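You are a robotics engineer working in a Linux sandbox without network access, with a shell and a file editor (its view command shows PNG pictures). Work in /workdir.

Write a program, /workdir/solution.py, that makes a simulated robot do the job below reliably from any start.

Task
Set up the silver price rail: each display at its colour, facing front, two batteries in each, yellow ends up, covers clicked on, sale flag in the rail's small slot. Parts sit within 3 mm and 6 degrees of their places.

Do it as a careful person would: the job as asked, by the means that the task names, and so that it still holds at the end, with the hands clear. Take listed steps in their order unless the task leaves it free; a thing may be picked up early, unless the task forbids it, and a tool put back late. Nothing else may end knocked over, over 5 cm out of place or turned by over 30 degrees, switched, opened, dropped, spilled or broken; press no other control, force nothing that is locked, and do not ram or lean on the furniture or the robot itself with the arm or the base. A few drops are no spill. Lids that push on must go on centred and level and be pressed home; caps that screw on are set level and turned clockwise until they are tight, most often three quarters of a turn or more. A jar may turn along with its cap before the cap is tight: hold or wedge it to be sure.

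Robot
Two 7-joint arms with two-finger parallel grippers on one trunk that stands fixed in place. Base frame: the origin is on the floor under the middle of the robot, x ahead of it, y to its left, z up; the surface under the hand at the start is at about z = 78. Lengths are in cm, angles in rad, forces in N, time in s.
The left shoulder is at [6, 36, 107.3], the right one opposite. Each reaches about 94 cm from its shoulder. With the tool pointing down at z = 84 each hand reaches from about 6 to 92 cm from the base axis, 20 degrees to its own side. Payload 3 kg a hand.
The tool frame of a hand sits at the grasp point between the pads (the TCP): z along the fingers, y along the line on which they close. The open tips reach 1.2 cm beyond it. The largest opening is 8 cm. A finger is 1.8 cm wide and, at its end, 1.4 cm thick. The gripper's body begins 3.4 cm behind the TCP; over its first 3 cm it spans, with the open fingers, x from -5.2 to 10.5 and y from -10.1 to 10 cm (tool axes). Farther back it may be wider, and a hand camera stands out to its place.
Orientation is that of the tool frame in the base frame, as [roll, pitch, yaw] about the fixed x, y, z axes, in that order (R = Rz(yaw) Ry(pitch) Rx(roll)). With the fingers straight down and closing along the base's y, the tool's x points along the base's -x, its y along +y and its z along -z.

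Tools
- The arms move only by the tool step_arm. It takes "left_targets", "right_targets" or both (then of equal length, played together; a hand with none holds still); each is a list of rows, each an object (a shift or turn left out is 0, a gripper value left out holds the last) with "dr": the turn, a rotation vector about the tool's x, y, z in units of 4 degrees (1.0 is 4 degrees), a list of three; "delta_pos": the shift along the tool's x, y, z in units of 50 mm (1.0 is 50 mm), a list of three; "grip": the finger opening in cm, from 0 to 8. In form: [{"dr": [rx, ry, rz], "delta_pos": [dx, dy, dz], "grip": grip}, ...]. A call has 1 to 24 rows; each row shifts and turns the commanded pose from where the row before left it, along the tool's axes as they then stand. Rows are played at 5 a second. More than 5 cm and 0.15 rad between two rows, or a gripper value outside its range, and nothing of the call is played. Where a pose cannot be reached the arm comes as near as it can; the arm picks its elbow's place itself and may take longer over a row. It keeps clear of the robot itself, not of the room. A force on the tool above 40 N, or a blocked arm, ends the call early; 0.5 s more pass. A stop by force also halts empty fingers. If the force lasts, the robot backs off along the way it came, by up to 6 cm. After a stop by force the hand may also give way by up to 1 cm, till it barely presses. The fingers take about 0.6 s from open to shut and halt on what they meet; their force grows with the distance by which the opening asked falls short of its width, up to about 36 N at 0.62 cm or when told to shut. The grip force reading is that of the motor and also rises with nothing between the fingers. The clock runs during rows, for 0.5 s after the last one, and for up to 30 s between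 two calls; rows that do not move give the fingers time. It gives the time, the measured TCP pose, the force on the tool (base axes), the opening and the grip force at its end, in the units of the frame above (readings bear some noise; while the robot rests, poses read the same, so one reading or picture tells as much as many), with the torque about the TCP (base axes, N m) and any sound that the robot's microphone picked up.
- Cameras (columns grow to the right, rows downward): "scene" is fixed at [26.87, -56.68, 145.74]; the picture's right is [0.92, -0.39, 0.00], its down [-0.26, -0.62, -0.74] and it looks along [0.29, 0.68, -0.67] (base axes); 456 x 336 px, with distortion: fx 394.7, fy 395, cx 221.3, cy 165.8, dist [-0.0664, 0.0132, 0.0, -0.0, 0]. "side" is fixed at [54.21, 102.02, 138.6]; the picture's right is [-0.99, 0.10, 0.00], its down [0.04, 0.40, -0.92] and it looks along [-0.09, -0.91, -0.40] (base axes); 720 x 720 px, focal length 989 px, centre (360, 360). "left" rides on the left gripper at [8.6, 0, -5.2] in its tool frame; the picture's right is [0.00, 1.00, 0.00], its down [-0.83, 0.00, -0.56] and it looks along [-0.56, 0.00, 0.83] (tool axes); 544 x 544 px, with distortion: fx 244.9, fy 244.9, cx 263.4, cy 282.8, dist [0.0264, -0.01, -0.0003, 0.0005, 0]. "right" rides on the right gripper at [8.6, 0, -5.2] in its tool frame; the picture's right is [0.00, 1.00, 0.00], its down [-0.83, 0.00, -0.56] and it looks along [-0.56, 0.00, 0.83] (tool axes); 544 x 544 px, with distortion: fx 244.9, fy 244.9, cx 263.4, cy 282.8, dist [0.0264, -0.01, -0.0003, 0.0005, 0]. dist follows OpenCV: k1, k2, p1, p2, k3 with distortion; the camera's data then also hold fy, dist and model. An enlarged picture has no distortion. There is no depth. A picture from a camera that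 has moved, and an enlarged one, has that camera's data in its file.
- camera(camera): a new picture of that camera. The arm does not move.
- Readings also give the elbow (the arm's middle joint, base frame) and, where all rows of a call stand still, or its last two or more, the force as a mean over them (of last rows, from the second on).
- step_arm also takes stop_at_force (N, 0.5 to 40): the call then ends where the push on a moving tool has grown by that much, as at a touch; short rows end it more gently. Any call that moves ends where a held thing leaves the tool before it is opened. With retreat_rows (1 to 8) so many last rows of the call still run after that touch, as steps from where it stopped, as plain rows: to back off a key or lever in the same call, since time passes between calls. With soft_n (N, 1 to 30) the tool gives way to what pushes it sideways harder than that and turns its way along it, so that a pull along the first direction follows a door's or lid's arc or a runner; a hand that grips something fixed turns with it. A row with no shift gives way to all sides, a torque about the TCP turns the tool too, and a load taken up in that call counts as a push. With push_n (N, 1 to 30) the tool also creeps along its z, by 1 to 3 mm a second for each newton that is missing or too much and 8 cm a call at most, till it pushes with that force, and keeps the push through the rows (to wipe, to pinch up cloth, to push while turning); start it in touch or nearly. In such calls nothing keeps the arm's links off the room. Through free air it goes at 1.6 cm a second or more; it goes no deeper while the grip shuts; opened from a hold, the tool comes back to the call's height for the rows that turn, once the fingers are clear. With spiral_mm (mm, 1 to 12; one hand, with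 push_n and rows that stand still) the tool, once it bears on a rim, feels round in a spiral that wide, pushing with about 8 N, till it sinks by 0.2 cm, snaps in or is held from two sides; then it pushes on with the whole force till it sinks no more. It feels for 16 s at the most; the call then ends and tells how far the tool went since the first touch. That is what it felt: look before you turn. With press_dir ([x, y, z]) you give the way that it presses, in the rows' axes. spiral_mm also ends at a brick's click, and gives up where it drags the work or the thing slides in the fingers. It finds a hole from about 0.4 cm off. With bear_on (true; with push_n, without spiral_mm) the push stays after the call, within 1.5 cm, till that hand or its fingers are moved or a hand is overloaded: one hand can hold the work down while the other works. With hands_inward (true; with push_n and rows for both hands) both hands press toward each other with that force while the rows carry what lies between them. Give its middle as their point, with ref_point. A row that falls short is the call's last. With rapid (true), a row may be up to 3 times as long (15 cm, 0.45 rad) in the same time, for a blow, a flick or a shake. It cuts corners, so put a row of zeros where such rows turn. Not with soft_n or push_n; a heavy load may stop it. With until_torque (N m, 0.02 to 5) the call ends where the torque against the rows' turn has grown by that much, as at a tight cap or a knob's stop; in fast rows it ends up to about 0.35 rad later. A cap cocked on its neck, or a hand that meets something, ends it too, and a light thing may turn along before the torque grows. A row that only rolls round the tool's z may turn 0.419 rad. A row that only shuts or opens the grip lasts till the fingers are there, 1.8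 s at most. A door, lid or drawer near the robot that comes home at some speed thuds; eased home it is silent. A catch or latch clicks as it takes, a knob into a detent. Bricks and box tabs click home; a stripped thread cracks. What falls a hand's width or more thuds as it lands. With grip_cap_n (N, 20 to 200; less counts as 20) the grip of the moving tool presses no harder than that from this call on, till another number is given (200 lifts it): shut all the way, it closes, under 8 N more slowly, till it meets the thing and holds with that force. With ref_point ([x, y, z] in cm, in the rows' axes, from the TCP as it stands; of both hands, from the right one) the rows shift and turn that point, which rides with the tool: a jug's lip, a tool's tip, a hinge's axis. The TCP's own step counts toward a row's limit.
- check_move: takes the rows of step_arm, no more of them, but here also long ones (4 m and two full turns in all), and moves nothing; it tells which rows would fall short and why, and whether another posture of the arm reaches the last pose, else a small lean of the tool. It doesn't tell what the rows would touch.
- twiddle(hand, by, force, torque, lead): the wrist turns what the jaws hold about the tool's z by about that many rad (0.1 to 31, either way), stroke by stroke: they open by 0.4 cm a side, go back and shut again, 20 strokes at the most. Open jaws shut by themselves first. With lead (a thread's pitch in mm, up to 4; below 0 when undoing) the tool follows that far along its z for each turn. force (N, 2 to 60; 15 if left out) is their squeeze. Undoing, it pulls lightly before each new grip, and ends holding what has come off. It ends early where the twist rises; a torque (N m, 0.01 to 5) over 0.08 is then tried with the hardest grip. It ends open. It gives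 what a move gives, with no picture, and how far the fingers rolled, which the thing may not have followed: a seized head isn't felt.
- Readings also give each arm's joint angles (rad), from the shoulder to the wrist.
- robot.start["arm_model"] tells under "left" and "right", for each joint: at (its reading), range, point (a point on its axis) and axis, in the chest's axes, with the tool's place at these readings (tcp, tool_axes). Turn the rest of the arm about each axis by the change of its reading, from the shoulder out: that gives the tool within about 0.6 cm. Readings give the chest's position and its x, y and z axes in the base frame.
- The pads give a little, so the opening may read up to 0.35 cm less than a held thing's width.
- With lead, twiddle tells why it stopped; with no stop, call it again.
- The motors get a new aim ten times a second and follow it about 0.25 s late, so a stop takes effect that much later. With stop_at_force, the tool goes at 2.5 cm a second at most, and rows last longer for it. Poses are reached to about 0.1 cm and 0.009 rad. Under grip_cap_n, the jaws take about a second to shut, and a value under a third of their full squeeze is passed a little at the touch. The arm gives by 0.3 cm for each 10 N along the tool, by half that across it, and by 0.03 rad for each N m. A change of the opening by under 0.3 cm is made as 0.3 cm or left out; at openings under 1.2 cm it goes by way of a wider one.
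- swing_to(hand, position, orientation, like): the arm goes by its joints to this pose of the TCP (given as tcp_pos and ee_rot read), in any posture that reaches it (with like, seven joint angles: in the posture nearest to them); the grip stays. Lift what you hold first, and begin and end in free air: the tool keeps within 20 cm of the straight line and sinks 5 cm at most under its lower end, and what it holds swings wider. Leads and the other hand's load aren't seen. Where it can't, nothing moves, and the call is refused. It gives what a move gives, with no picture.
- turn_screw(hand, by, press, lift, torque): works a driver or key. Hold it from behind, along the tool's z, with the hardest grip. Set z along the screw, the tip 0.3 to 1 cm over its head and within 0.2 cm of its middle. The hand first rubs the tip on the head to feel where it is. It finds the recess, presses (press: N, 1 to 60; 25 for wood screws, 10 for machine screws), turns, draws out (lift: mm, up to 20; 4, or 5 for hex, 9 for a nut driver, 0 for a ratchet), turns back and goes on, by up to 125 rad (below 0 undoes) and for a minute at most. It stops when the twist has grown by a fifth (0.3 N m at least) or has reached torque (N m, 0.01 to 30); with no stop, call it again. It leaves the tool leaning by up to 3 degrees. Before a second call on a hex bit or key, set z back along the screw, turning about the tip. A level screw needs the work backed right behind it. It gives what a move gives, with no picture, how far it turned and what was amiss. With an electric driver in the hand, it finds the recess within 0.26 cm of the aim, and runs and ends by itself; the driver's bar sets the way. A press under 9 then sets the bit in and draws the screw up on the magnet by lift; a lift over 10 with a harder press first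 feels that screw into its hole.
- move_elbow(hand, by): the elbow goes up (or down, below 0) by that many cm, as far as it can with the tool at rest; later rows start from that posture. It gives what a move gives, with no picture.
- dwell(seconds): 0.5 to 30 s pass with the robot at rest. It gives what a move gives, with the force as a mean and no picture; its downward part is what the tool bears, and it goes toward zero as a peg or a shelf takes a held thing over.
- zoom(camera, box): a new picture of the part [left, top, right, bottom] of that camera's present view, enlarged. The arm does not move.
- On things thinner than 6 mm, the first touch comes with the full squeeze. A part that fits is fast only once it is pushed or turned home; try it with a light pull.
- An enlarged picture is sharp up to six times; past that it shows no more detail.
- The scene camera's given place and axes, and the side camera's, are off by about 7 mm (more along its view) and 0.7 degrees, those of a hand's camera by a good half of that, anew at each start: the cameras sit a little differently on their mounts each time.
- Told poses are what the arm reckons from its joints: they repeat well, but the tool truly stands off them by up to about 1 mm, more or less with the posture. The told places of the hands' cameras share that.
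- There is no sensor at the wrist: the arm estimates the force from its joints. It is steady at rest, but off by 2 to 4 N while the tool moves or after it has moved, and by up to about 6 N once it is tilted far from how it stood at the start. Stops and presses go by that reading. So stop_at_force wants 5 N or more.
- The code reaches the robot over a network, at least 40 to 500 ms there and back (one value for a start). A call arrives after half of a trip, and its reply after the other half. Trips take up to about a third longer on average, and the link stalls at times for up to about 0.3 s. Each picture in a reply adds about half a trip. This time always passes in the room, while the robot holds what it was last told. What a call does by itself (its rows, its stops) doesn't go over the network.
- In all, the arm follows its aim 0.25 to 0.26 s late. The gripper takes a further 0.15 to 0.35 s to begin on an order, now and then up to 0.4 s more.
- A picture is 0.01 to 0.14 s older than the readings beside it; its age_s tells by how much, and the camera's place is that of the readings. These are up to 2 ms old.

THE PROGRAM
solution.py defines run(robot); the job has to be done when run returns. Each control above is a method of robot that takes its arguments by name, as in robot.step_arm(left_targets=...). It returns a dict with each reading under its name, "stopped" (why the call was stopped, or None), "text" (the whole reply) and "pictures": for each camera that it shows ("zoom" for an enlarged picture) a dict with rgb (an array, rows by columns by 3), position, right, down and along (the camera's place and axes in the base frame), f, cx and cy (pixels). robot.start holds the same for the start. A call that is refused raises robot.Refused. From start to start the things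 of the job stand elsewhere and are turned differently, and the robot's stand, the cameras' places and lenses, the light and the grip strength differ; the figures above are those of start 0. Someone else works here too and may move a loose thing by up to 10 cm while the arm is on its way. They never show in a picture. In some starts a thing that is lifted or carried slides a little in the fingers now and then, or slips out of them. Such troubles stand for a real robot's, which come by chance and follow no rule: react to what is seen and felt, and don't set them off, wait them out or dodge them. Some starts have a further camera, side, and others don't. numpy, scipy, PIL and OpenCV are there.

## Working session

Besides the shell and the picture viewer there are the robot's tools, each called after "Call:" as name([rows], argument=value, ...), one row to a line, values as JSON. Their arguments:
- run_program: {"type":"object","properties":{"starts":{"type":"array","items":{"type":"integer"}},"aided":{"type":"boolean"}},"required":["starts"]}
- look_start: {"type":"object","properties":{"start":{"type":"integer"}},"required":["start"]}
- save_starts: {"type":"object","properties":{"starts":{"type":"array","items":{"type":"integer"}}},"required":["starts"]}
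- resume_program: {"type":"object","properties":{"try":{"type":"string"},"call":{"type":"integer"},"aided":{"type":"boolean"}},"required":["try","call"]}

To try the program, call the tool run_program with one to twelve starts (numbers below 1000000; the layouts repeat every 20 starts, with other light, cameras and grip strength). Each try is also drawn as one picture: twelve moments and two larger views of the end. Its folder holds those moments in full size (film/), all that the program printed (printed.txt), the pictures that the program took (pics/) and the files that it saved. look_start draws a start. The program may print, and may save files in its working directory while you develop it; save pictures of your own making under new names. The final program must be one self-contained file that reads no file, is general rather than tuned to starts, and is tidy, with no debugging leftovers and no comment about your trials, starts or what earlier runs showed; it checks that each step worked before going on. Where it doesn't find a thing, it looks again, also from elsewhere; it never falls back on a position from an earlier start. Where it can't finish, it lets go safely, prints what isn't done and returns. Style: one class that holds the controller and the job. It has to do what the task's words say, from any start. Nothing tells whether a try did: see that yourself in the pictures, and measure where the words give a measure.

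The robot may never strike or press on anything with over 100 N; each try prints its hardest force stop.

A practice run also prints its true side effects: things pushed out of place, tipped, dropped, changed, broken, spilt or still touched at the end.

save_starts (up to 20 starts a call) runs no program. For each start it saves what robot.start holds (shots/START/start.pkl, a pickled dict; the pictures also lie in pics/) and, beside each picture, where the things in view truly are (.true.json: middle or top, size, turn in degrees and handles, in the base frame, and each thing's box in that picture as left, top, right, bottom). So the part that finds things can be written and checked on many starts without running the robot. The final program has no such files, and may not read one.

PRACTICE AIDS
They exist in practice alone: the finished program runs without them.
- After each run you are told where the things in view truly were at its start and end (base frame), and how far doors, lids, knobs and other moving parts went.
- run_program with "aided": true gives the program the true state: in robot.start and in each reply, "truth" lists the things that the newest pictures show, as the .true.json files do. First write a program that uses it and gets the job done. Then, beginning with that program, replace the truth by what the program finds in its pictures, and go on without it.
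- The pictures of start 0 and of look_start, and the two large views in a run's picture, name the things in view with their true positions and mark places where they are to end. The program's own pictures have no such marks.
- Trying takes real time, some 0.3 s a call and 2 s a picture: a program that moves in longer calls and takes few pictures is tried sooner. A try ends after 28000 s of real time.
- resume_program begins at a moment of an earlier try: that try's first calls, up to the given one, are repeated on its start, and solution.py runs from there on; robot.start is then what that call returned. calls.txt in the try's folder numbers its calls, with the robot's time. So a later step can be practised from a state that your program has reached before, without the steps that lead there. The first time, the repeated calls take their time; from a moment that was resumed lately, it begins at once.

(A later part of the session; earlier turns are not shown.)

Call:
run_program(starts=[32,53,54,35,36,37,38,39,40,41,42,43], aided=true)

```text
start 32: the program ran to its end; ended at 1213 s after 609 calls; force stops 0; side effects: none; picture: runs/056_start32/film.png
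truly, at the start (base frame, cm): price display middle [48.5, 9.1, 82.0], turned -90.0 degrees; battery middle [48.0, -11.0, 81.9], turned -90.0 degrees; battery middle [48.0, -15.5, 81.9], turned -90.0 degrees; price display middle [48.5, -2.3, 82.0], turned -90.0 degrees; battery middle [48.0, -20.0, 81.9], turned -90.0 degrees; battery middle [43.0, -11.0, 81.9], turned -90.0 degrees; price display middle [48.5, 20.5, 82.0], turned -90.0 degrees; battery middle [43.0, -15.5, 81.9], turned -90.0 degrees; battery middle [43.0, -20.0, 81.9], turned -90.0 degrees; sale flag middle [56.8, -18.5, 83.6], turned -90.0 degrees; battery cover middle [41.1, 8.3, 80.4], turned 115.0 degrees; battery cover middle [42.5, -2.3, 80.4], turned -90.0 degrees; battery cover middle [42.5, 20.5, 80.4], turned -90.0 degrees; delivery note middle [69.4, -15.0, 78.0], turned -95.0 degrees; price rail middle [57.5, 6.0, 80.9], turned -90.0 degrees; sponge middle [69.0, 10.5, 79.6]
truly, at the end (base frame, cm): price display middle [57.5, 18.4, 84.4], turned -91.0 degrees; battery middle [57.5, 16.4, 86.6], turned -46.0 degrees; battery middle [57.5, 6.4, 86.6], turned -46.0 degrees; price display middle [57.5, 8.4, 84.4], turned -90.0 degrees; battery middle [57.5, -3.6, 86.6], turned -78.0 degrees; battery middle [57.5, 20.4, 86.6], turned -46.0 degrees; price display middle [57.5, -1.6, 84.4], turned -90.0 degrees; battery middle [57.5, 10.4, 86.6], turned -45.0 degrees; battery middle [57.4, 0.4, 86.6], turned -90.0 degrees; sale flag middle [57.3, -9.1, 85.8], turned -90.0 degrees; battery cover middle [57.5, 8.4, 88.2], turned 90.0 degrees; battery cover middle [57.5, -1.6, 88.2], turned -90.0 degrees; battery cover middle [57.5, 18.4, 88.2], turned -91.0 degrees
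truly, parts that move: right bench drawer slides from 0 (shut) to 380 (open) mm: 0 at the start, 0 to 0 on the way, 0 at the end; spray bottle trigger turns from 0 (shut) to 20 (open) degrees: -0 at the start, -0 to -0 on the way, -0 at the end
dL0- SLIP@31 z88.05 refind@32 [-9.  14.4  1. ] up1.0; dL1; dL1; dL0- DROP@99 [-8. -6. 15.] refind@100 [-8.  -6.9  1.8] up1.0; dL1; bR0- DROP@140 [-10. -26.  12.] refind@141 [ -9.6 -26.1   1.1] up1.0; bR1; bR1; bR1; bR1; bR1; bR0- DROP@268 [-13. -14.  13.] refind@269 [ -8.8 -12.9  -0.8] up-0.0; bL0- SLIP@294 z102.91 pass@292 FAILED refind@295 [-9.6 -9.2 -2.1] up-0.0; bL0- NOPLAN shove@307 NOWAY refind@307 [-9.6 -9.  -1.8] up-0.0; bL1 pass@326 ok pass@339 ok; cL0- DROP@374 [-11.  -8.  11.] refind@375 [-11.8  -8.2  -0.7] up1.0; cL1; cL0- DROP@421 [-17.   2.   8.] refind@422 [-16.3   2.1  -0.7] up1.0; cL0- SLIP@441 z84.84 refind@442 [-15.   14.4  -0.7] up1.0; cL1; cL0- SLIP@486 z92.6 refind@487 [-13.2   2.6  -0.5] up-0.0; cL1 pass@506 ok pass@519 ok; sR0- DROP@561 [ -1. -25.  20.] refind@562 [ -0.3 -24.6   2.7] up1.0; sR2; The price rail is set up.
real 2375 cpu 260 pics 211

start 53: the program ran to its end; ended at 690 s after 305 calls; force stops 0; side effects: none; picture: runs/056_start53/film.png
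truly, at the start (base frame, cm): price display middle [43.5, 14.1, 82.0], turned -90.0 degrees; battery middle [43.0, -6.0, 81.9], turned -90.0 degrees; battery middle [43.0, -10.5, 81.9], turned -90.0 degrees; price display middle [43.5, 2.7, 82.0], turned -90.0 degrees; battery middle [43.0, -15.0, 81.9], turned -90.0 degrees; battery middle [38.0, -6.0, 81.9], turned -90.0 degrees; price display middle [43.5, 25.5, 82.0], turned -90.0 degrees; battery middle [38.0, -10.5, 81.9], turned -90.0 degrees; battery middle [38.0, -15.0, 81.9], turned -90.0 degrees; sale flag middle [51.8, -13.5, 83.6], turned -90.0 degrees; battery cover middle [37.5, 14.1, 80.4], turned -90.0 degrees; battery cover middle [37.5, 2.7, 80.4], turned -90.0 degrees; battery cover middle [36.1, 27.3, 80.4], turned -176.0 degrees; spray bottle trigger middle [79.8, 12.0, 100.5], turned to -0.0 degrees (shut 0.0, open 20.0); delivery note middle [64.4, -10.0, 78.0], turned -95.0 degrees; crumpled paper middle [63.1, 4.4, 79.6]
truly, at the end (base frame, cm): price display middle [52.5, 23.4, 84.4], turned -90.0 degrees; battery middle [43.0, -6.0, 81.9], turned -90.0 degrees; battery middle [43.0, -10.5, 81.9], turned -90.0 degrees; price display middle [47.6, 5.0, 82.1], turned -90.0 degrees; battery middle [43.0, -15.0, 81.9], turned -90.0 degrees; battery middle [38.0, -6.0, 81.9], turned -90.0 degrees; price display middle [52.5, 3.4, 84.4], turned -90.0 degrees; battery middle [38.0, -10.5, 81.9], turned -90.0 degrees; battery middle [38.0, -15.0, 81.9], turned -90.0 degrees; sale flag middle [51.7, -13.5, 83.6], turned -90.0 degrees; battery cover middle [37.5, 14.1, 80.4], turned -90.0 degrees; battery cover middle [37.5, 2.7, 80.4], turned -90.0 degrees; battery cover middle [36.1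, 27.3, 80.4], turned -176.0 degrees
truly, parts that move: spray bottle trigger turns from 0 (shut) to 20 (open) degrees: -0 at the start, -0 to -0 on the way, -0 at the end; right bench drawer slides from 0 (shut) to 380 (open) mm: 0 at the start, 0 to 0 on the way, 0 at the end
dL0- DROP@32 [-9. 14. 10.] refind@33 [-9.  14.5  1.2] up1.0; dL1; dL0- DROP@80 [-4. 10. 14.] refind@81 [-5.6  8.7  2. ] up1.0; dL1; dL0- DROP@126 [-4.  0. 16.] refind@127 [-5.8 -2.3  2. ] up1.0; dL0- NOPLAN shove@139 [39.85  5.13]>[42.43  2.86] l z[ 0.  0. -1.] refind@147 [-3.7 -2.3  2. ] up0.8; dL0- NOPLAN shove@159 [48.26  0.9 ]>[48.26  3.7 ] r z[ 0.43 -0.   -0.9 ] refind@170 [-3.8 -0.7  1.9] up0.8; dR0- NOPLAN shove@185 [48.15 18.08]>[48.15 15.28] r z[ 0.43 -0.   -0.9 ] refind@196 [-4.  -2.2  1.7] up0.7; dL0- NOPLAN shove@209 [47.7  16.54]>[47.65 13.74] l z[ 0.3  -0.   -0.96] refind@221 [-4.1 -3.7  1.7] up0.7; dL0- NOPLAN shove@233 [48.06 15.03]>[48.06 12.23] l z[ 0.3  -0.   -0.96] refind@241 [-4.5 -5.5  1.5] up0.6; dR0- NOPLAN shove@255 [47.05 -2.37]>[47.05  0.43] r z[ 0.3  -0.   -0.96] refind@265 [-4.4 -4.2  1.5] up0.6; dL0- NOPLAN shove@279 [47.72 14.54]>[47.71 11.74] l z[ 0.3  -0.   -0.96] refind@289 [-4.9 -5.9  1.3] up0.6; 
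GAVE UP display 8 tries
Stopped: 8 tries. Not fitted: display, sale flag, battery, battery, battery, battery, battery, battery, cover, cover, cover.
real 1306 cpu 177 pics 96

start 54: the program ran to its end; ended at 1826 s after 760 calls; force stops 0; side effects: none; picture: runs/056_start54/film.png
truly, at the start (base frame, cm): price display middle [63.5, 9.1, 82.0], turned -90.0 degrees; battery middle [63.0, -11.0, 81.9], turned -90.0 degrees; battery middle [63.0, -15.5, 81.9], turned -90.0 degrees; price display middle [63.5, -2.3, 82.0], turned -90.0 degrees; battery middle [63.0, -20.0, 81.9], turned -90.0 degrees; battery middle [58.0, -11.0, 81.9], turned -90.0 degrees; price display middle [63.5, 20.5, 82.0], turned -90.0 degrees; battery middle [58.0, -15.5, 81.9], turned -90.0 degrees; battery middle [58.0, -20.0, 81.9], turned -90.0 degrees; sale flag middle [71.8, -18.5, 83.6], turned -90.0 degrees; battery cover middle [55.6, 7.8, 80.4], turned -55.0 degrees; battery cover middle [57.5, -2.3, 80.4], turned -90.0 degrees; battery cover middle [57.5, 20.5, 80.4], turned -90.0 degrees; parts board middle [65.3, 1.5, 79.6], turned -90.0 degrees; price rail middle [72.5, 6.0, 80.9], turned -90.0 degrees; crumpled paper middle [83.1, -0.5, 79.6]
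truly, at the end (base frame, cm): price display middle [72.5, 18.5, 84.4], turned -90.0 degrees; battery middle [72.5, 16.5, 86.6], turned -90.0 degrees; battery middle [72.6, 6.4, 86.6], turned -48.0 degrees; price display middle [72.5, 8.4, 84.4], turned -90.0 degrees; battery middle [72.5, -3.6, 86.6], turned -98.0 degrees; battery middle [72.6, 20.4, 86.6], turned 78.0 degrees; price display middle [72.5, -1.5, 84.4], turned -90.0 degrees; battery middle [72.6, 10.4, 86.6], turned -22.0 degrees; battery middle [72.5, 0.5, 86.6], turned -91.0 degrees; sale flag middle [66.5, -8.3, 79.6], turned -168.0 degrees; battery cover middle [72.5, 8.4, 88.2], turned -90.0 degrees; battery cover middle [72.5, -1.5, 88.2], turned -90.0 degrees; battery cover middle [72.5, 18.5, 88.2], turned -90.0 degrees
truly, parts that move: right bench drawer slides from 0 (shut) to 380 (open) mm: 0 at the start, 0 to 0 on the way, 0 at the end
dL0- DROP@35 [-9. 13. 14.] refind@36 [-8.5 12.9  2. ] up1.0; dL1; dL0- DROP@77 [-4. 10. 14.] refind@78 [-5.5  8.5  1.9] up1.0; dL1; dL1; bR1; bR1; bR0- DROP@183 [ -6. -15.  13.] refind@184 [ -4.8 -14.7  -0.8] up-0.0; bR0- DROP@207 [-12. -16.  13.] refind@208 [-13.3 -18.9   2.7] up1.0; bL1; bL1; bR0- DROP@274 [-14. -17.  13.] refind@275 [-14.1 -18.8   1.1] up0.0; bL1 pass@296 ok; bR0- NOPLAN shove@325 [ 68.16 -11.69]>[ 66.46 -11.17] r z[ 0.  0. -1.] refind@337 [ -5.1 -14.2  -0.8] up-0.0; bR0- NOPLAN shove@349 [ 67.4  -11.18]>[67.4  -8.38] r z[ 0.  0. -1.] refind@357 [ -5.5 -12.4  -0.8] up-0.0; bL1 pass@376 ok; cL0- DROP@410 [-15.  -8.  11.] refind@411 [-15.1  -8.4  -0.5] up1.0; cL1; cL1; cL1; sR0- DROP@516 [ -0. -21.  20.] refind@517 [ -5.7 -16.4  -1. ] up-0.0; sR0- NOPLAN shove@530 [ 68.15 -17.77]>[61.95  8.82] r z[ 0.3   0.   -0.96] refind@538 [ -5.9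 -15.4  -1.1] up-0.0; sR0- NOPLAN shove@562 [ 67.88 -16.77]>[61.54 11.93] r z[ 0.3   0.   -0.96] refind@570 [ -5.9 -15.4  -1.1] up-0.0; sR0- NOPLAN shove@594 [ 67.87 -16.76]>[61.55 11.95] r z[ 0.3   0.   -0.96] refind@602 [ -5.8 -15.3  -1.1] up-0.0; sR0- NOPLAN shove@630 [ 67.87 -16.63]>[61.6  12.09] r z[ 0.3   0.   -0.96] refind@638 [ -5.9 -14.9  -1.1] up-0.0; sR0- NOPLAN shove@662 [ 67.79 -16.22]>[61.52 12.5 ] r z[ 0.3   0.   -0.96] refind@670 [ -5.9 -14.9  -1.1] up-0.0; sR0- NOPLAN shove@694 [ 67.77 -16.21]>[61.57 12.53] r z[ 0.3   0.   -0.96] refind@702 [ -5.9 -14.9  -1.1] up-0.0; sR0- NOPLAN shove@726 [ 67.78 -16.22]>[61.54 12.51] r z[ 0.3   0.   -0.96] refind@734 [ -6.  -14.3  -1.1] up-0.0; 
GAVE UP sale flag 8 tries
The price rail is set up.
real 3075 cpu 384 pics 245

start 35: the program ran to its end; ended at 2192 s after 885 calls; force stops 0; side effects: none; picture: runs/056_start35/film.png
truly, at the start (base frame, cm): price display middle [58.5, 9.1, 82.0], turned -90.0 degrees; battery middle [58.0, -11.0, 81.9], turned -90.0 degrees; battery middle [58.0, -15.5, 81.9], turned -90.0 degrees; price display middle [58.5, -2.3, 82.0], turned -90.0 degrees; battery middle [58.0, -20.0, 81.9], turned -90.0 degrees; battery middle [53.0, -11.0, 81.9], turned -90.0 degrees; price display middle [58.5, 20.5, 82.0], turned -90.0 degrees; battery middle [53.0, -15.5, 81.9], turned -90.0 degrees; battery middle [53.0, -20.0, 81.9], turned -90.0 degrees; sale flag middle [66.8, -18.5, 83.6], turned -90.0 degrees; battery cover middle [52.5, 9.1, 80.4], turned -90.0 degrees; battery cover middle [52.5, -2.3, 80.4], turned -90.0 degrees; battery cover middle [52.5, 20.5, 80.4], turned -90.0 degrees; parts board middle [60.3, 1.5, 79.6], turned -90.0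 degrees; delivery note middle [79.4, -15.0, 78.0], turned -95.0 degrees; price rail middle [67.5, 6.0, 80.9], turned -90.0 degrees
truly, at the end (base frame, cm): price display middle [67.3, 18.4, 84.4], turned -91.0 degrees; battery middle [67.1, -3.7, 86.6], turned 10.0 degrees; battery middle [67.2, 6.4, 86.6], turned -91.0 degrees; price display middle [67.2, 8.3, 84.4], turned -91.0 degrees; battery middle [59.9, -18.0, 79.9], turned -174.0 degrees; battery middle [67.4, 20.3, 86.6], turned -50.0 degrees; price display middle [67.1, -1.7, 84.4], turned -91.0 degrees; battery middle [67.3, 10.3, 86.6], turned -46.0 degrees; battery middle [67.1, 0.3, 86.6], turned -147.0 degrees; sale flag middle [67.0, -9.1, 85.8], turned -91.0 degrees; battery cover middle [67.2, 8.3, 88.2], turned -91.0 degrees; battery cover middle [67.1, -1.7, 88.2], turned -91.0 degrees; battery cover middle [67.3, 18.4, 88.2], turned -91.0 degrees
truly, parts that move: right bench drawer slides from 0 (shut) to 380 (open) mm: 0 at the start, 0 to 0 on the way, 0 at the end
dL1; dL0- DROP@54 [-9.  3. 14.] refind@55 [-8.9  3.1  1.1] up1.0; dL1; dL1; bR0- DROP@118 [ -8. -24.  13.] refind@119 [ -5.9 -25.3  -0.2] up-0.4; bR0- DROP@140 [ -8. -18.  13.] refind@141 [ -6.  -14.2  -1. ] up-0.0; bR1; bL1; bL0- DROP@206 [ -9. -14.  13.] refind@207 [ -8.7 -11.9  -1.3] up-0.3; bL1; bR0- NOPLAN shove@244 [ 64.2 -17.8]>[ 64.31 -19.52] l z[ 0.3   0.   -0.96] refind@253 [ -5.9 -25.3  -0.1] up-0.4; bR0- NOPLAN shove@268 [ 62.94 -10.51]>[ 61.04 -10.49] r z[ 0.  0. -1.] refind@276 [ -7.6 -13.7  -1. ] up-0.0; bR0- NOPLAN shove@301 [58.23 -7.53]>[58.23 -4.03] r z[ 0.  0. -1.] refind@305 [ -6.1 -24.3  -1. ] up0.0; bR0- nofit bat M122 0.33 nograsp@321 refind@322 [ -9.2 -11.7  -1.3] up-0.3; bR0- NOPLAN shove@334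 [61.32 -5.93]>[60.17 -5.59] r z[ 0.3   0.   -0.96] refind@342 [ -8.3 -13.9  -1. ] up-0.0; bR0- NOPLAN shove@354 [ 61.52 -21.57]>[ 63.58 -20.44] l z[ 0.3   0.   -0.96] refind@367 [ -6.1 -23.8  -1. ] up0.0; bR0- NOPLAN shove@384 [59.26 -4.03]>[55.37 -4.  ] r z[ 0.  0. -1.] refind@390 [-10.2 -11.5  -1.3] up-0.3; bR0- NOPLAN shove@402 [60.87 -5.61]>[58.61 -5.5 ] r z[ 0.3   0.   -0.96] refind@410 [ -8.8 -14.1  -1. ] up-0.0; bR1 pass@429 ok pass@443 ok; bR0- NOPLAN shove@470 [ 61.67 -21.07]>[61.65 -9.87] l z[ 0.3   0.   -0.96] refind@479 [ -6.1 -21.7  -1. ] up0.0; bR0- SLIP@503 z95.45 pass@501 FAILED refind@504 [-9.3 -8.9 -1.9] up-0.0; bR1 pass@523 ok pass@536 ok; bR0- NOPLAN shove@564 [ 61.06 -18.66]>[61.03 -6.06] r z[ 0.3   0.   -0.96] refind@569 [ -6.  -20.6  -1. ] up0.0; bR0- NOPLAN shove@581 [ 61.16 -11.3 ]>[ 61.17 -17.6 ] r z[ 0.3   0.   -0.96] refind@589 [ -7.5 -24.1  -1. ] up-0.0; bR0- NOPLAN shove@601 NOWAY refind@601 [ -7.5 -24.1  -1. ] up-0.0; bR0- NOPLAN shove@613 NOWAY refind@613 [ -7.5 -24.1  -1. ] up0.0; 
GAVE UP battery 8 tries
cR0- DROP@646 [-14.  -8.  11.] refind@647 [-5.3 -8.2 -0.6] up1.0; cL0- DROP@670 [-11.   3.  11.] refind@671 [-14.1   2.9  -0.6] up1.0; cL1; cL0- DROP@717 [-7. 13. 11.] refind@718 [-10.   13.7  -0.6] up1.0; cL0- NOPLAN shove@730 [61.29 -8.16]>[61.25 18.44] r z[ 0.3   0.   -0.96] refind@742 [-5.4 17.9 -0.5] up1.0; cL1; cL0- NOPLAN shove@782 [59.87 23.02]>[57.19 23.58] l z[ 0.  0. -1.] refind@790 [-11.5  13.5  -0.6] up1.0; cL1; sR0- DROP@839 [ -1. -25.  20.] refind@840 [ -0.8 -24.6   2.7] up1.0; sR2; The price rail is set up.
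real 3902 cpu 602 pics 296

start 36: the program ran to its end; ended at 905 s after 491 calls; force stops 0; side effects: none; picture: runs/056_start36/film.png
truly, at the start (base frame, cm): price display middle [58.5, 14.1, 82.0], turned -90.0 degrees; battery middle [58.0, -6.0, 81.9], turned -90.0 degrees; battery middle [58.0, -10.5, 81.9], turned -90.0 degrees; price display middle [58.5, 2.7, 82.0], turned -90.0 degrees; battery middle [58.0, -15.0, 81.9], turned -90.0 degrees; battery middle [53.0, -6.0, 81.9], turned -90.0 degrees; price display middle [58.5, 25.5, 82.0], turned -90.0 degrees; battery middle [53.0, -10.5, 81.9], turned -90.0 degrees; battery middle [53.0, -15.0, 81.9], turned -90.0 degrees; sale flag middle [66.8, -13.5, 83.6], turned -90.0 degrees; battery cover middle [52.5, 14.1, 80.4], turned -90.0 degrees; battery cover middle [52.5, 2.7, 80.4], turned -90.0 degrees; battery cover middle [52.5, 25.5, 80.4], turned -90.0 degrees; parts board middle [60.3, 6.5, 79.6], turned -90.0 degrees; price rail middle [67.5, 11.0, 80.9], turned -90.0 degrees; delivery note middle [79.4, -10.0, 78.0], turned -95.0 degrees
truly, at the end (base frame, cm): price display middle [67.5, 23.4, 84.4], turned -90.0 degrees; battery middle [67.5, 21.4, 86.6], turned 56.0 degrees; battery middle [67.5, 11.4, 86.6], turned -46.0 degrees; price display middle [67.5, 13.4, 84.4], turned -90.0 degrees; battery middle [67.5, 1.4, 86.6], turned -57.0 degrees; battery middle [67.5, 25.5, 86.6], turned 78.0 degrees; price display middle [67.5, 3.5, 84.4], turned -90.0 degrees; battery middle [67.5, 15.4, 86.6], turned -79.0 degrees; battery middle [67.5, 5.5, 86.6], turned -45.0 degrees; sale flag middle [67.5, -4.0, 85.8], turned -90.0 degrees; battery cover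 middle [67.5, 13.4, 88.2], turned -90.0 degrees; battery cover middle [67.5, 3.5, 88.2], turned -90.0 degrees; battery cover middle [67.5, 23.4, 88.2], turned -90.0 degrees
truly, parts that move: right bench drawer slides from 0 (shut) to 380 (open) mm: 0 at the start, 0 to 0 on the way, 0 at the end
dL1; dL0- DROP@55 [-6.  8. 14.] refind@56 [-7.   6.4  1.9] up1.0; dL1; dL1; bL1; bL1; bL1; bL0- DROP@177 [-10. -12.  13.] refind@178 [-11.1 -11.4  -0.9] up-0.0; bL0- SLIP@197 z93.74 refind@198 [ -9.6 -18.8   0.8] up-0.0; bL0- DROP@219 [-13. -13.  13.] refind@220 [-14.7 -18.9   0.9] up-0.0; bL1 pass@241 ok; bL1 pass@277 ok; bL1 pass@319 ok; cL1; cL1; cL0- DROP@409 [-11.  14.  11.] refind@410 [-12.9  14.2  -0.5] up1.0; cL1; sR0- DROP@456 [ -1. -25.  14.] refind@457 [ -1.  -24.6   2.7] up1.0; sR1; The price rail is set up.
real 1898 cpu 194 pics 166

start 37: the program ran to its end; ended at 942 s after 463 calls; force stops 0; side effects: none; picture: runs/056_start37/film.png
truly, at the start (base frame, cm): price display middle [48.5, 14.1, 82.0], turned -90.0 degrees; battery middle [48.0, -6.0, 81.9], turned -90.0 degrees; battery middle [48.0, -10.5, 81.9], turned -90.0 degrees; price display middle [48.5, 2.7, 82.0], turned -90.0 degrees; battery middle [48.0, -15.0, 81.9], turned -90.0 degrees; battery middle [43.0, -6.0, 81.9], turned -90.0 degrees; price display middle [48.5, 25.5, 82.0], turned -90.0 degrees; battery middle [43.0, -10.5, 81.9], turned -90.0 degrees; battery middle [43.0, -15.0, 81.9], turned -90.0 degrees; sale flag middle [56.8, -13.5, 83.6], turned -90.0 degrees; battery cover middle [42.5, 14.1, 80.4], turned -90.0 degrees; battery cover middle [42.5, 2.7, 80.4], turned -90.0 degrees; battery cover middle [42.5, 25.5, 80.4], turned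 -90.0 degrees; parts board middle [50.3, 6.5, 79.6], turned -90.0 degrees; price rail middle [57.5, 11.0, 80.9], turned -90.0 degrees; sample cup middle [74.0, 25.5, 80.9], turned -90.0 degrees
truly, at the end (base frame, cm): price display middle [57.5, 23.5, 84.4], turned -90.0 degrees; battery middle [57.5, 21.5, 86.6], turned -94.0 degrees; battery middle [57.5, 11.4, 86.6], turned -43.0 degrees; price display middle [57.5, 13.5, 84.4], turned -90.0 degrees; battery middle [57.4, 1.5, 86.6], turned -45.0 degrees; battery middle [57.5, 25.5, 86.6], turned -38.0 degrees; price display middle [57.5, 3.5, 84.4], turned -90.0 degrees; battery middle [57.5, 15.5, 86.6], turned -45.0 degrees; battery middle [57.5, 5.4, 86.6], turned -45.0 degrees; sale flag middle [57.5, -4.0, 85.8], turned -90.0 degrees; battery cover middle [57.5, 13.5, 88.2], turned -90.0 degrees; battery cover middle [57.5, 3.5, 88.2], turned -90.0 degrees; battery cover middle [57.5, 23.5, 88.2], turned -90.0 degrees
truly, parts that move: right bench drawer slides from 0 (shut) to 380 (open) mm: 0 at the start, 0 to 0 on the way, 0 at the end
dL0- DROP@32 [-9. 14. 14.] refind@33 [-9.  14.4  1.1] up1.0; dL1; dL1; dL1; bL1; bL1; bL1; bL1; bL1; bL0- DROP@221 [-14. -17.  13.] refind@222 [-15.2 -12.9  -0.9] up0.0; bL1 pass@241 ok pass@254 ok; cL1; cL0- DROP@314 [-12.   3.  11.] refind@315 [-14.5   2.9  -0.5] up1.0; cL1; cL0- DROP@361 [-6. 13. 11.] refind@362 [-7.8 13.3 -0.5] up1.0; cL0- NOPLAN shove@374 [52.1  21.08]>[46.81 21.26] l z[ 0.3   0.   -0.96] refind@382 [-11.5  14.1  -0.5] up1.0; cL1; sR0- DROP@426 [ -1. -25.  20.] refind@427 [ -0.5 -24.5   2.8] up1.0; sR1; The price rail is set up.
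real 1935 cpu 190 pics 160

start 38: the program ran to its end; ended at 1188 s after 653 calls; force stops 1, the hardest at 40 N; side effects: none; picture: runs/056_start38/film.png
truly, at the start (base frame, cm): price display middle [58.5, 14.1, 82.0], turned -90.0 degrees; battery middle [58.0, -6.0, 81.9], turned -90.0 degrees; battery middle [58.0, -10.5, 81.9], turned -90.0 degrees; price display middle [58.5, 2.7, 82.0], turned -90.0 degrees; battery middle [58.0, -15.0, 81.9], turned -90.0 degrees; battery middle [53.0, -6.0, 81.9], turned -90.0 degrees; price display middle [58.5, 25.5, 82.0], turned -90.0 degrees; battery middle [53.0, -10.5, 81.9], turned -90.0 degrees; battery middle [53.0, -15.0, 81.9], turned -90.0 degrees; sale flag middle [66.8, -13.5, 83.6], turned -90.0 degrees; battery cover middle [52.5, 14.1, 80.4], turned -90.0 degrees; battery cover middle [52.5, 2.7, 80.4], turned -90.0 degrees; battery cover middle [52.5, 25.5, 80.4], turned -90.0 degrees; delivery note middle [79.4, -10.0, 78.0], turned -95.0 degrees; parts board middle [60.3, 6.5, 79.6], turned -90.0 degrees; crumpled paper middle [78.1, 4.5, 79.6]
truly, at the end (base frame, cm): price display middle [67.5, 23.4, 84.4], turned -90.0 degrees; battery middle [67.5, 21.4, 86.6], turned -79.0 degrees; battery middle [67.5, 11.5, 86.6], turned -91.0 degrees; price display middle [67.5, 13.5, 84.4], turned -90.0 degrees; battery middle [67.4, 1.4, 86.6], turned -82.0 degrees; battery middle [67.5, 25.4, 86.6], turned -48.0 degrees; price display middle [67.5, 3.5, 84.4], turned -91.0 degrees; battery middle [67.5, 15.5, 86.6], turned -46.0 degrees; battery middle [67.5, 5.5, 86.6], turned -45.0 degrees; sale flag middle [67.4, -4.1, 85.8], turned -90.0 degrees; battery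 cover middle [67.5, 13.5, 88.2], turned -90.0 degrees; battery cover middle [67.5, 3.5, 88.2], turned -91.0 degrees; battery cover middle [67.5, 23.4, 88.2], turned -91.0 degrees
truly, parts that move: right bench drawer slides from 0 (shut) to 380 (open) mm: 0 at the start, 0 to 0 on the way, 0 at the end
dL0- DROP@34 [-9. 15. 11.] refind@35 [-9.  14.5  1.2] up1.0; dL1; dL1; dL1; bL0- DROP@120 [ -7. -21.  13.] LIMIT@124 (row 1: joint 4 at its end (1 is at the  LIMIT@125 (row 1: joint 4 at its end (1 is at the  LIMIT@127 (row 1: joint 4 at its end (1 is at the  LIMIT@128 (row 1: joint 4 at its end (1 is at the  LIMIT@130 (row 1: joint 4 at its end (1 is at the  LIMIT@131 (row 1: joint 4 at its end (1 is at the  LIMIT@133 (row 1: joint 4 at its end (1 is at the  LIMIT@134 (row 1: joint 4 at its end (1 is at the  LIMIT@136 (row 2: joint 4 at its end (1 is at the  LIMIT@137 (row 2: joint 4 at its end (1 is at the  refind@121 [ -6.3 -20.4   0.9] up1.0 ERR[ 0.4   0.03  0.14  0.   11.14  0.  ]; bL0- LIMIT@139 (row 1: joint 4 at its end (1 is at the  LIMIT@140 (row 1: joint 4 at its end (1 is at the  LIMIT@142 (row 1: joint 4 at its end (1 is at the  LIMIT@144 (row 2: joint 4 at its end (1 is at the  LIMIT@145 (row 1: joint 4 at its end (1 is at the  nograsp@147 refind@147 [ -6.7 -20.3   0.8] up1.0; bL1; bL1; bR0- DROP@211 [ -9. -22.  12.] refind@212 [ -9.5 -21.6   1.1] up1.0; bL1; bL1; bR0- nofit bat M129 0.12 nograsp@272 refind@272 [ -9.4 -17.1   1.1] up1.0; bL1- STOP@297  stop); the commanded pose is now the measured one nofit bat M133 0.25 nofit bat M134 0.39 nofit bat M135 0.27 nofit bat M137 0.29 nofit bat M138 0.49 nofit bat M139 0.27 nofit bat M141 0.21 nofit bat M142 0.52 nofit bat M143 0.26 nofit bat M145 0.28 nofit bat M146 0.22 nofit bat M147 0.16 nofit bat M149 0.20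 nofit bat M150 0.23 nofit bat M151 0.27 nofit bat M153 0.32 nofit bat M154 0.37 nofit bat M155 0.24 nofit bat M156 0.32 refind@315 [ -9.4 -17.1   1. ] up1.0; bL1; bL1; cL0- DROP@437 [-6. -8. 11.] refind@438 [-12.1  -8.   -0.4] up-1.0; cL0- DROP@459 [-7.  3. 11.] refind@460 [-12.2   2.7  -0.4] up-0.0; cL1; cR1 pass@502 ok; cL1 pass@543 ok pass@556 ok; sR0- DROP@601 [ -1. -23.  20.] refind@602 [ -5.8 -23.1   0.1] up0.3; sL1 pass@621 ok; The price rail is set up.
real 2396 cpu 295 pics 231

start 39: the program ran to its end; ended at 1543 s after 709 calls; force stops 1, the hardest at 40 N; side effects: none; picture: runs/056_start39/film.png
truly, at the start (base frame, cm): price display middle [48.5, 14.1, 82.0], turned -90.0 degrees; battery middle [48.0, -6.0, 81.9], turned -90.0 degrees; battery middle [48.0, -10.5, 81.9], turned -90.0 degrees; price display middle [48.5, 2.7, 82.0], turned -90.0 degrees; battery middle [48.0, -15.0, 81.9], turned -90.0 degrees; battery middle [43.0, -6.0, 81.9], turned -90.0 degrees; price display middle [48.5, 25.5, 82.0], turned -90.0 degrees; battery middle [43.0, -10.5, 81.9], turned -90.0 degrees; battery middle [43.0, -15.0, 81.9], turned -90.0 degrees; sale flag middle [56.8, -13.5, 83.6], turned -90.0 degrees; battery cover middle [42.5, 14.1, 80.4], turned -90.0 degrees; battery cover middle [42.5, 2.7, 80.4], turned -90.0 degrees; battery cover middle [42.5, 25.5, 80.4], turned -90.0 degrees; parts board middle [50.3, 6.5, 79.6], turned -90.0 degrees; price rail middle [57.5, 11.0, 80.9], turned -90.0 degrees; crumpled paper middle [68.1, 4.5, 79.6]
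truly, at the end (base frame, cm): price display middle [57.5, 23.5, 84.4], turned -90.0 degrees; battery middle [57.5, 21.5, 86.6], turned -91.0 degrees; battery middle [57.4, 11.5, 86.6], turned -47.0 degrees; price display middle [57.5, 13.5, 84.4], turned -90.0 degrees; battery middle [54.1, -14.4, 79.9], turned -14.0 degrees; battery middle [57.4, 25.5, 86.6], turned -57.0 degrees; price display middle [57.5, 3.5, 84.4], turned -90.0 degrees; battery middle [57.5, 15.5, 86.6], turned -45.0 degrees; battery middle [57.6, 5.5, 86.6], turned -79.0 degrees; sale flag middle [57.6, -4.0, 85.8], turned -90.0 degrees; battery cover middle [57.5, 13.5, 88.2], turned -90.0 degrees; battery cover middle [57.5, 3.5, 88.2], turned -90.0 degrees; battery cover middle [57.5, 23.5, 88.2], turned -91.0 degrees
truly, parts that move: right bench drawer slides from 0 (shut) to 380 (open) mm: 0 at the start, 0 to 0 on the way, 0 at the end
dL0- DROP@32 [-9. 14. 10.] refind@33 [-8.9 14.4  1.2] up1.0; dL1; dL1; dL1; bR0- DROP@118 [ -8. -23.  13.] refind@119 [ -3.7 -24.6  -0.9] up-0.0; bR0- DROP@142 [-11. -20.  13.] refind@143 [-14.  -19.8   0.9] up-0.0; bR1; bL1; bL0- DROP@205 [-15. -17.  12.] refind@206 [-13.1 -18.2   0.8] up0.0; bL1; bL1 pass@247 ok pass@260 ok; bL1 pass@295 ok; bR0- NOPLAN shove@323 [ 50.98 -14.67]>[ 52.   -15.74] r z[ 0.3   0.   -0.96] refind@333 [ -3.7 -24.6  -0.9] up-0.0; bR0- NOPLAN shove@347 [53.48 -9.67]>[ 53.49 -12.47] l z[ 0.3   0.   -0.96] refind@357 [ -3.6 -25.4  -1. ] up-0.0; bR0- nofit bat M148 0.30 nograsp@378 refind@379 [ -3.6 -25.4  -1. ] up-0.0; bR0- nofit bat M151 0.30 nograsp@396 refind@397 [ -3.6 -25.4  -0.9] up-0.0; bR0- nofit bat M154 0.30 nograsp@414 refind@415 [ -3.6 -25.4  -1. ] up-0.0; bR0- nofit bat M157 0.43 nograsp@432 refind@433 [ -3.6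 -25.4  -1. ] up-0.0; bR0- nofit bat M160 0.30 nograsp@452 refind@453 [ -3.6 -25.5  -1. ] up-0.0; 
GAVE UP battery 8 tries
cR1; cL0- DROP@503 [-7.  3. 11.] refind@504 [-8.9  2.6 -0.9] up1.0; cL0- DROP@526 [-15.  15.  10.] refind@527 [-15.   14.4  -0.5] up1.0; cL1; cL0- NOPLAN shove@566 [50.88 16.96]>[47.1  17.32] l z[ 0.  0. -1.] refind@572 [-8.8  2.6 -0.9] up1.0; cL0- NOPLAN shove@584 [51.29 10.28]>[45.85 10.35] l z[ 0.3   0.   -0.96] STOP@589  stop); the commanded pose is now the measured one refind@590 [-9.6  3.3 -0.5] up1.0; cL0- NOPLAN shove@602 [50.18 14.37]>[47.38 14.36] l z[ 0.  0. -1.] refind@610 [-12.1   3.3  -0.5] up1.0; cL1; sR0- DROP@656 [ -1. -22.  20.] refind@657 [ -6.1 -25.2   0.3] up0.2; sR1 nofit sal M215 0.68 pass@681 ok; The price rail is set up.
real 2857 cpu 397 pics 241

start 40: the program ran to its end; ended at 1303 s after 583 calls; force stops 0; side effects: wj cell2 on the floor; picture: runs/056_start40/film.png
truly, at the start (base frame, cm): price display middle [53.5, 4.1, 82.0], turned -90.0 degrees; battery middle [53.0, -16.0, 81.9], turned -90.0 degrees; battery middle [53.0, -20.5, 81.9], turned -90.0 degrees; price display middle [53.5, -7.3, 82.0], turned -90.0 degrees; battery middle [53.0, -25.0, 81.9], turned -90.0 degrees; battery middle [48.0, -16.0, 81.9], turned -90.0 degrees; price display middle [53.5, 15.5, 82.0], turned -90.0 degrees; battery middle [48.0, -20.5, 81.9], turned -90.0 degrees; battery middle [48.0, -25.0, 81.9], turned -90.0 degrees; sale flag middle [61.8, -23.5, 83.6], turned -90.0 degrees; battery cover middle [47.5, 4.1, 80.4], turned -90.0 degrees; battery cover middle [46.1, -10.5, 80.4], turned 142.0 degrees; battery cover middle [47.5, 15.5, 80.4], turned -90.0 degrees; delivery note middle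 [74.4, -20.0, 78.0], turned -95.0 degrees; parts board middle [55.2, -3.5, 79.6], turned -90.0 degrees; crumpled paper middle [73.1, -5.6, 79.6]
truly, at the end (base frame, cm): price display middle [62.5, 13.5, 84.4], turned -90.0 degrees; battery middle [62.5, 11.5, 86.6], turned -45.0 degrees; battery middle [62.5, 1.5, 86.6], turned -90.0 degrees; price display middle [62.5, 3.5, 84.4], turned -90.0 degrees; battery middle [53.1, -73.2, 0.5], turned 22.0 degrees; battery middle [62.5, 15.5, 86.6], turned -45.0 degrees; price display middle [62.5, -6.5, 84.4], turned -90.0 degrees; battery middle [62.5, 5.5, 86.6], turned -90.0 degrees; battery middle [62.5, -4.5, 86.6], turned -89.0 degrees; sale flag middle [62.5, -14.0, 85.8], turned -90.0 degrees; battery cover middle [62.5, 3.5, 88.2], turned -90.0 degrees; battery cover middle [62.5, -6.5, 88.2], turned 90.0 degrees; battery cover middle [62.5, 13.5, 88.2], turned -90.0 degrees
truly, parts that move: right bench drawer slides from 0 (shut) to 380 (open) mm: 0 at the start, 0 to 0 on the way, 0 at the end
dR1; dR0- DROP@57 [-8.  5. 14.] refind@58 [-8.   4.5  2. ] up1.0; dR1; dR1; bR0- DROP@121 [ -8. -24.  13.] refind@122 [ -5.  -23.5  -0.9] up-0.0; bR1; bR0- DROP@165 [ -5. -13.  13.] refind@166 [ -6.1 -14.4   0.8] up1.0; bR1; bR1; bR1; bL1; bR0- nofit bat M135 0.50 nograsp@268 refind@269 [ -5.  -23.5  -0.9] up-0.0; swing_to@288 SLIP@296 z84.57 heard thud, thud, thud@297 swing_to@326 swing_to@378 swing_to@426 swing_to@438 refind@297 False up-0.0

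GAVE UP battery a battery was lost
cL1; cL1; cL1; sR0- DROP@534 [  1. -19.  20.] refind@535 [ -1.7 -25.4  -1.3] up-0.0; sL1 pass@554 ok; The price rail is set up.
real 2398 cpu 282 pics 211

start 41: the program ran to its end; ended at 922 s after 528 calls; force stops 0; side effects: none; picture: runs/056_start41/film.png
truly, at the start (base frame, cm): price display middle [53.5, 19.1, 82.0], turned -90.0 degrees; battery middle [53.0, -1.0, 81.9], turned -90.0 degrees; battery middle [53.0, -5.5, 81.9], turned -90.0 degrees; price display middle [53.5, 7.7, 82.0], turned -90.0 degrees; battery middle [53.0, -10.0, 81.9], turned -90.0 degrees; battery middle [48.0, -1.0, 81.9], turned -90.0 degrees; price display middle [53.5, 30.5, 82.0], turned -90.0 degrees; battery middle [48.0, -5.5, 81.9], turned -90.0 degrees; battery middle [48.0, -10.0, 81.9], turned -90.0 degrees; sale flag middle [61.8, -8.5, 83.6], turned -90.0 degrees; battery cover middle [47.5, 19.1, 80.4], turned -90.0 degrees; battery cover middle [47.5, 7.7, 80.4], turned -90.0 degrees; battery cover middle [46.0, 33.1, 80.4], turned 112.0 degrees; parts board middle [55.3, 11.5, 79.6], turned -90.0 degrees; price rail middle [62.5, 16.0, 80.9], turned -90.0 degrees; delivery note middle [74.4, -5.0, 78.0], turned -95.0 degrees
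truly, at the end (base frame, cm): price display middle [62.5, 28.5, 84.4], turned -90.0 degrees; battery middle [62.5, 26.6, 86.6], turned -56.0 degrees; battery middle [62.4, 16.5, 86.6], turned -61.0 degrees; price display middle [62.4, 18.5, 84.4], turned -90.0 degrees; battery middle [62.5, 6.5, 86.6], turned -49.0 degrees; battery middle [62.5, 30.5, 86.6], turned -90.0 degrees; price display middle [62.5, 8.5, 84.4], turned -90.0 degrees; battery middle [62.5, 20.5, 86.6], turned -32.0 degrees; battery middle [62.5, 10.5, 86.6], turned -44.0 degrees; sale flag middle [62.5, 1.0, 85.8], turned -90.0 degrees; battery cover middle [62.4, 18.5, 88.2], turned -90.0 degrees; battery cover middle [62.5, 8.5, 88.2], turned -90.0 degrees; battery cover middle [62.5, 28.5, 88.2], turned 90.0 degrees
truly, parts that move: right bench drawer slides from 0 (shut) to 380 (open) mm: 0 at the start, 0 to 0 on the way, 0 at the end
dL1; dL0- DROP@55 [-4. 10. 14.] refind@56 [-10.    8.3  -0.3] up-0.0; dL0- DROP@77 [-8. -7. 15.] refind@78 [-8.  -6.6  1.9] up1.0; dL1; dL1 pass@121 ok pass@134 ok; bL1; bL1; bL1; bL0- DROP@229 [-12. -16.  13.] refind@230 [-13.  -18.5   2.6] up1.0; bL1; bL0- DROP@270 [ -9. -17.  10.] refind@271 [ -9.3 -16.9   1.1] up1.0; bL0- SLIP@291 z93.78 refind@292 [ -8.  -12.6   0.9] up1.0; bL1; bL0- DROP@332 [-14. -17.   9.] refind@333 [-14.4 -16.9   1.1] up1.0; bL1; cL0- DROP@376 [-15.  -8.  11.] refind@377 [-14.7  -8.2  -0.4] up1.0; cL1; cL0- DROP@423 [-10.  15.  11.] refind@424 [-11.8  15.5  -0.4] up1.0; cL1; cL1; sL0- DROP@493 [ -1. -24.  12.] refind@494 [ -0.9 -24.3   2.8] up1.0; sL1; The price rail is set up.
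real 1953 cpu 211 pics 184

start 42: the program ran to its end; ended at 757 s after 445 calls; force stops 0; side effects: none; picture: runs/056_start42/film.png
truly, at the start (base frame, cm): price display middle [43.5, 9.1, 82.0], turned -90.0 degrees; battery middle [43.0, -11.0, 81.9], turned -90.0 degrees; battery middle [43.0, -15.5, 81.9], turned -90.0 degrees; price display middle [43.5, -2.3, 82.0], turned -90.0 degrees; battery middle [43.0, -20.0, 81.9], turned -90.0 degrees; battery middle [38.0, -11.0, 81.9], turned -90.0 degrees; price display middle [43.5, 20.5, 82.0], turned -90.0 degrees; battery middle [38.0, -15.5, 81.9], turned -90.0 degrees; battery middle [38.0, -20.0, 81.9], turned -90.0 degrees; sale flag middle [51.8, -18.5, 83.6], turned -90.0 degrees; battery cover middle [35.8, 8.6, 80.4], turned -117.0 degrees; battery cover middle [37.5, -2.3, 80.4], turned -90.0 degrees; battery cover middle [37.8, 21.4, 80.4], turned -105.0 degrees; spray bottle trigger middle [79.8, 7.0, 100.5], turned to -0.0 degrees (shut 0.0, open 20.0); delivery note middle [64.4, -15.0, 78.0], turned -95.0 degrees; crumpled paper middle [63.1, -0.6, 79.6]
truly, at the end (base frame, cm): price display middle [52.5, 18.5, 84.4], turned -90.0 degrees; battery middle [52.5, 16.5, 86.6], turned -46.0 degrees; battery middle [52.5, 6.5, 86.6], turned -45.0 degrees; price display middle [52.5, 8.5, 84.4], turned -90.0 degrees; battery middle [52.5, -3.5, 86.6], turned 85.0 degrees; battery middle [52.6, 20.5, 86.6], turned -90.0 degrees; price display middle [52.5, -1.5, 84.4], turned -90.0 degrees; battery middle [52.6, 10.4, 86.6], turned -46.0 degrees; battery middle [52.5, 0.5, 86.6], turned -46.0 degrees; sale flag middle [52.6, -9.0, 85.8], turned -90.0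 degrees; battery cover middle [52.5, 8.5, 88.2], turned -90.0 degrees; battery cover middle [52.5, -1.5, 88.2], turned -90.0 degrees; battery cover middle [52.5, 18.5, 88.2], turned -90.0 degrees
truly, parts that move: spray bottle trigger turns from 0 (shut) to 20 (open) degrees: -0 at the start, -0 to -0 on the way, -0 at the end; right bench drawer slides from 0 (shut) to 380 (open) mm: 0 at the start, 0 to 0 on the way, 0 at the end
dL0- DROP@32 [-9. 14. 11.] refind@33 [-9.  14.5  1.2] up1.0; dL1; dL0- DROP@75 [-9.  3. 11.] refind@76 [-9.   3.2  1.3] up1.0; dR1; dR0- DROP@119 [-6. -2. 15.] refind@120 [-7.  -3.7  1.9] up1.0; dR1; bR0- DROP@161 [ -5. -19.  13.] refind@162 [ -5.9 -20.9   0.7] up1.0; bR1; bR1; bR1; bR1 slid 1.4; bR1; bR1; cR1; cL0- DROP@330 [-17.   3.   7.] refind@331 [-16.6   2.7  -0.3] up1.0; cL1; cL1; sR0- DROP@404 [ -1. -25.  19.] refind@405 [ -0.8 -24.5   2.7] up1.0; sR1; The price rail is set up.
real 1636 cpu 181 pics 157

start 43: the program ran to its end; ended at 709 s after 285 calls; force stops 0; side effects: none; picture: runs/056_start43/film.png
truly, at the start (base frame, cm): price display middle [48.5, 4.1, 82.0], turned -90.0 degrees; battery middle [48.0, -16.0, 81.9], turned -90.0 degrees; battery middle [48.0, -20.5, 81.9], turned -90.0 degrees; price display middle [48.5, -7.3, 82.0], turned -90.0 degrees; battery middle [48.0, -25.0, 81.9], turned -90.0 degrees; battery middle [43.0, -16.0, 81.9], turned -90.0 degrees; price display middle [48.5, 15.5, 82.0], turned -90.0 degrees; battery middle [43.0, -20.5, 81.9], turned -90.0 degrees; battery middle [43.0, -25.0, 81.9], turned -90.0 degrees; sale flag middle [56.8, -23.5, 83.6], turned -90.0 degrees; battery cover middle [44.1, 1.8, 80.4], turned 104.0 degrees; battery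 cover middle [44.2, -9.9, 80.4], turned 87.0 degrees; battery cover middle [42.5, 15.5, 80.4], turned -90.0 degrees; delivery note middle [69.4, -20.0, 78.0], turned -95.0 degrees; crumpled paper middle [68.1, -5.6, 79.6]; spray bottle trigger middle [84.8, 2.0, 100.5], turned to -0.0 degrees (shut 0.0, open 20.0)
truly, at the end (base frame, cm): price display middle [57.5, 13.5, 84.4], turned -90.0 degrees; battery middle [48.0, -16.0, 81.9], turned -90.0 degrees; battery middle [48.0, -20.5, 81.9], turned -90.0 degrees; price display middle [48.8, -6.2, 80.5], turned -73.0 degrees; battery middle [48.0, -25.0, 81.9], turned -90.0 degrees; battery middle [43.0, -16.0, 81.9], turned -90.0 degrees; price display middle [57.5, -6.5, 84.4], turned -90.0 degrees; battery middle [43.0, -20.5, 81.9], turned -90.0 degrees; battery middle [43.0, -25.0, 81.9], turned -90.0 degrees; sale flag middle [56.7, -23.5, 83.6], turned -90.0 degrees; battery cover middle [43.9, 2.4, 80.4], turned 104.0 degrees; battery cover middle [43.9, -10.1, 80.4], turned 89.0 degrees; battery cover middle [42.5, 15.5, 80.4], turned -90.0 degrees
truly, parts that move: spray bottle trigger turns from 0 (shut) to 20 (open) degrees: -0 at the start, -0 to -0 on the way, -0 at the end; right bench drawer slides from 0 (shut) to 380 (open) mm: 0 at the start, 0 to 0 on the way, 0 at the end
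dL0- DROP@32 [-9. 15. 13.] refind@33 [-8.9 14.5  1.2] up1.0; dL1 slid 1.3; dL0- DROP@76 [-9.  3. 11.] refind@77 [-8.9  3.1  1.2] up1.0; dR1; dR0- DROP@120 [-8. -6. 15.] refind@121 [-9.9 -6.5  0.8] up0.4; dR0- NOPLAN shove@133 [51.76 -0.24]>[48.77  0.68] r z[ 0.  0. -1.] refind@141 [-10.4  -6.8   1. ] up0.5; dR0- NOPLAN shove@153 [40.48 -6.33]>[41.42 -3.43] r z[ 0.  0. -1.] refind@161 [-9.7 -6.3  0.8] up0.4; dL0- NOPLAN shove@173 [47.82  2.09]>[47.82 -0.71] l z[ 0.  0. -1.] refind@185 [-8.8 -7.7  0.7] up0.4; dR0- NOPLAN shove@197 [48.69  0.71]>[48.69 -2.09] l z[ 0.  0. -1.] refind@205 [-8.1 -9.1  0.8] up0.4; dR0- NOPLAN shove@221 [ 52.72 -15.27]>[ 51.34 -12.84] r z[ 0.  0. -1.] refind@229 [-8.3 -8.3 -0.3] up0.0; dR0- NOPLAN shove@241 [ 51.45 -13.54]>[ 50.49 -10.91] r z[ 0.  0. -1.] refind@249 [-8.8 -6.4 -0.3] up-0.0; dL0- NOPLAN shove@261 [46.83  2.12]>[47.71 -0.54] l z[ 0.  0. -1.] refind@271 [-8.7 -7.2 -0.3] up-0.0; 
GAVE UP display 8 tries
Stopped: 8 tries. Not fitted: display, sale flag, battery, battery, battery, battery, battery, battery, cover, cover, cover.
real 1372 cpu 234 pics 92
```

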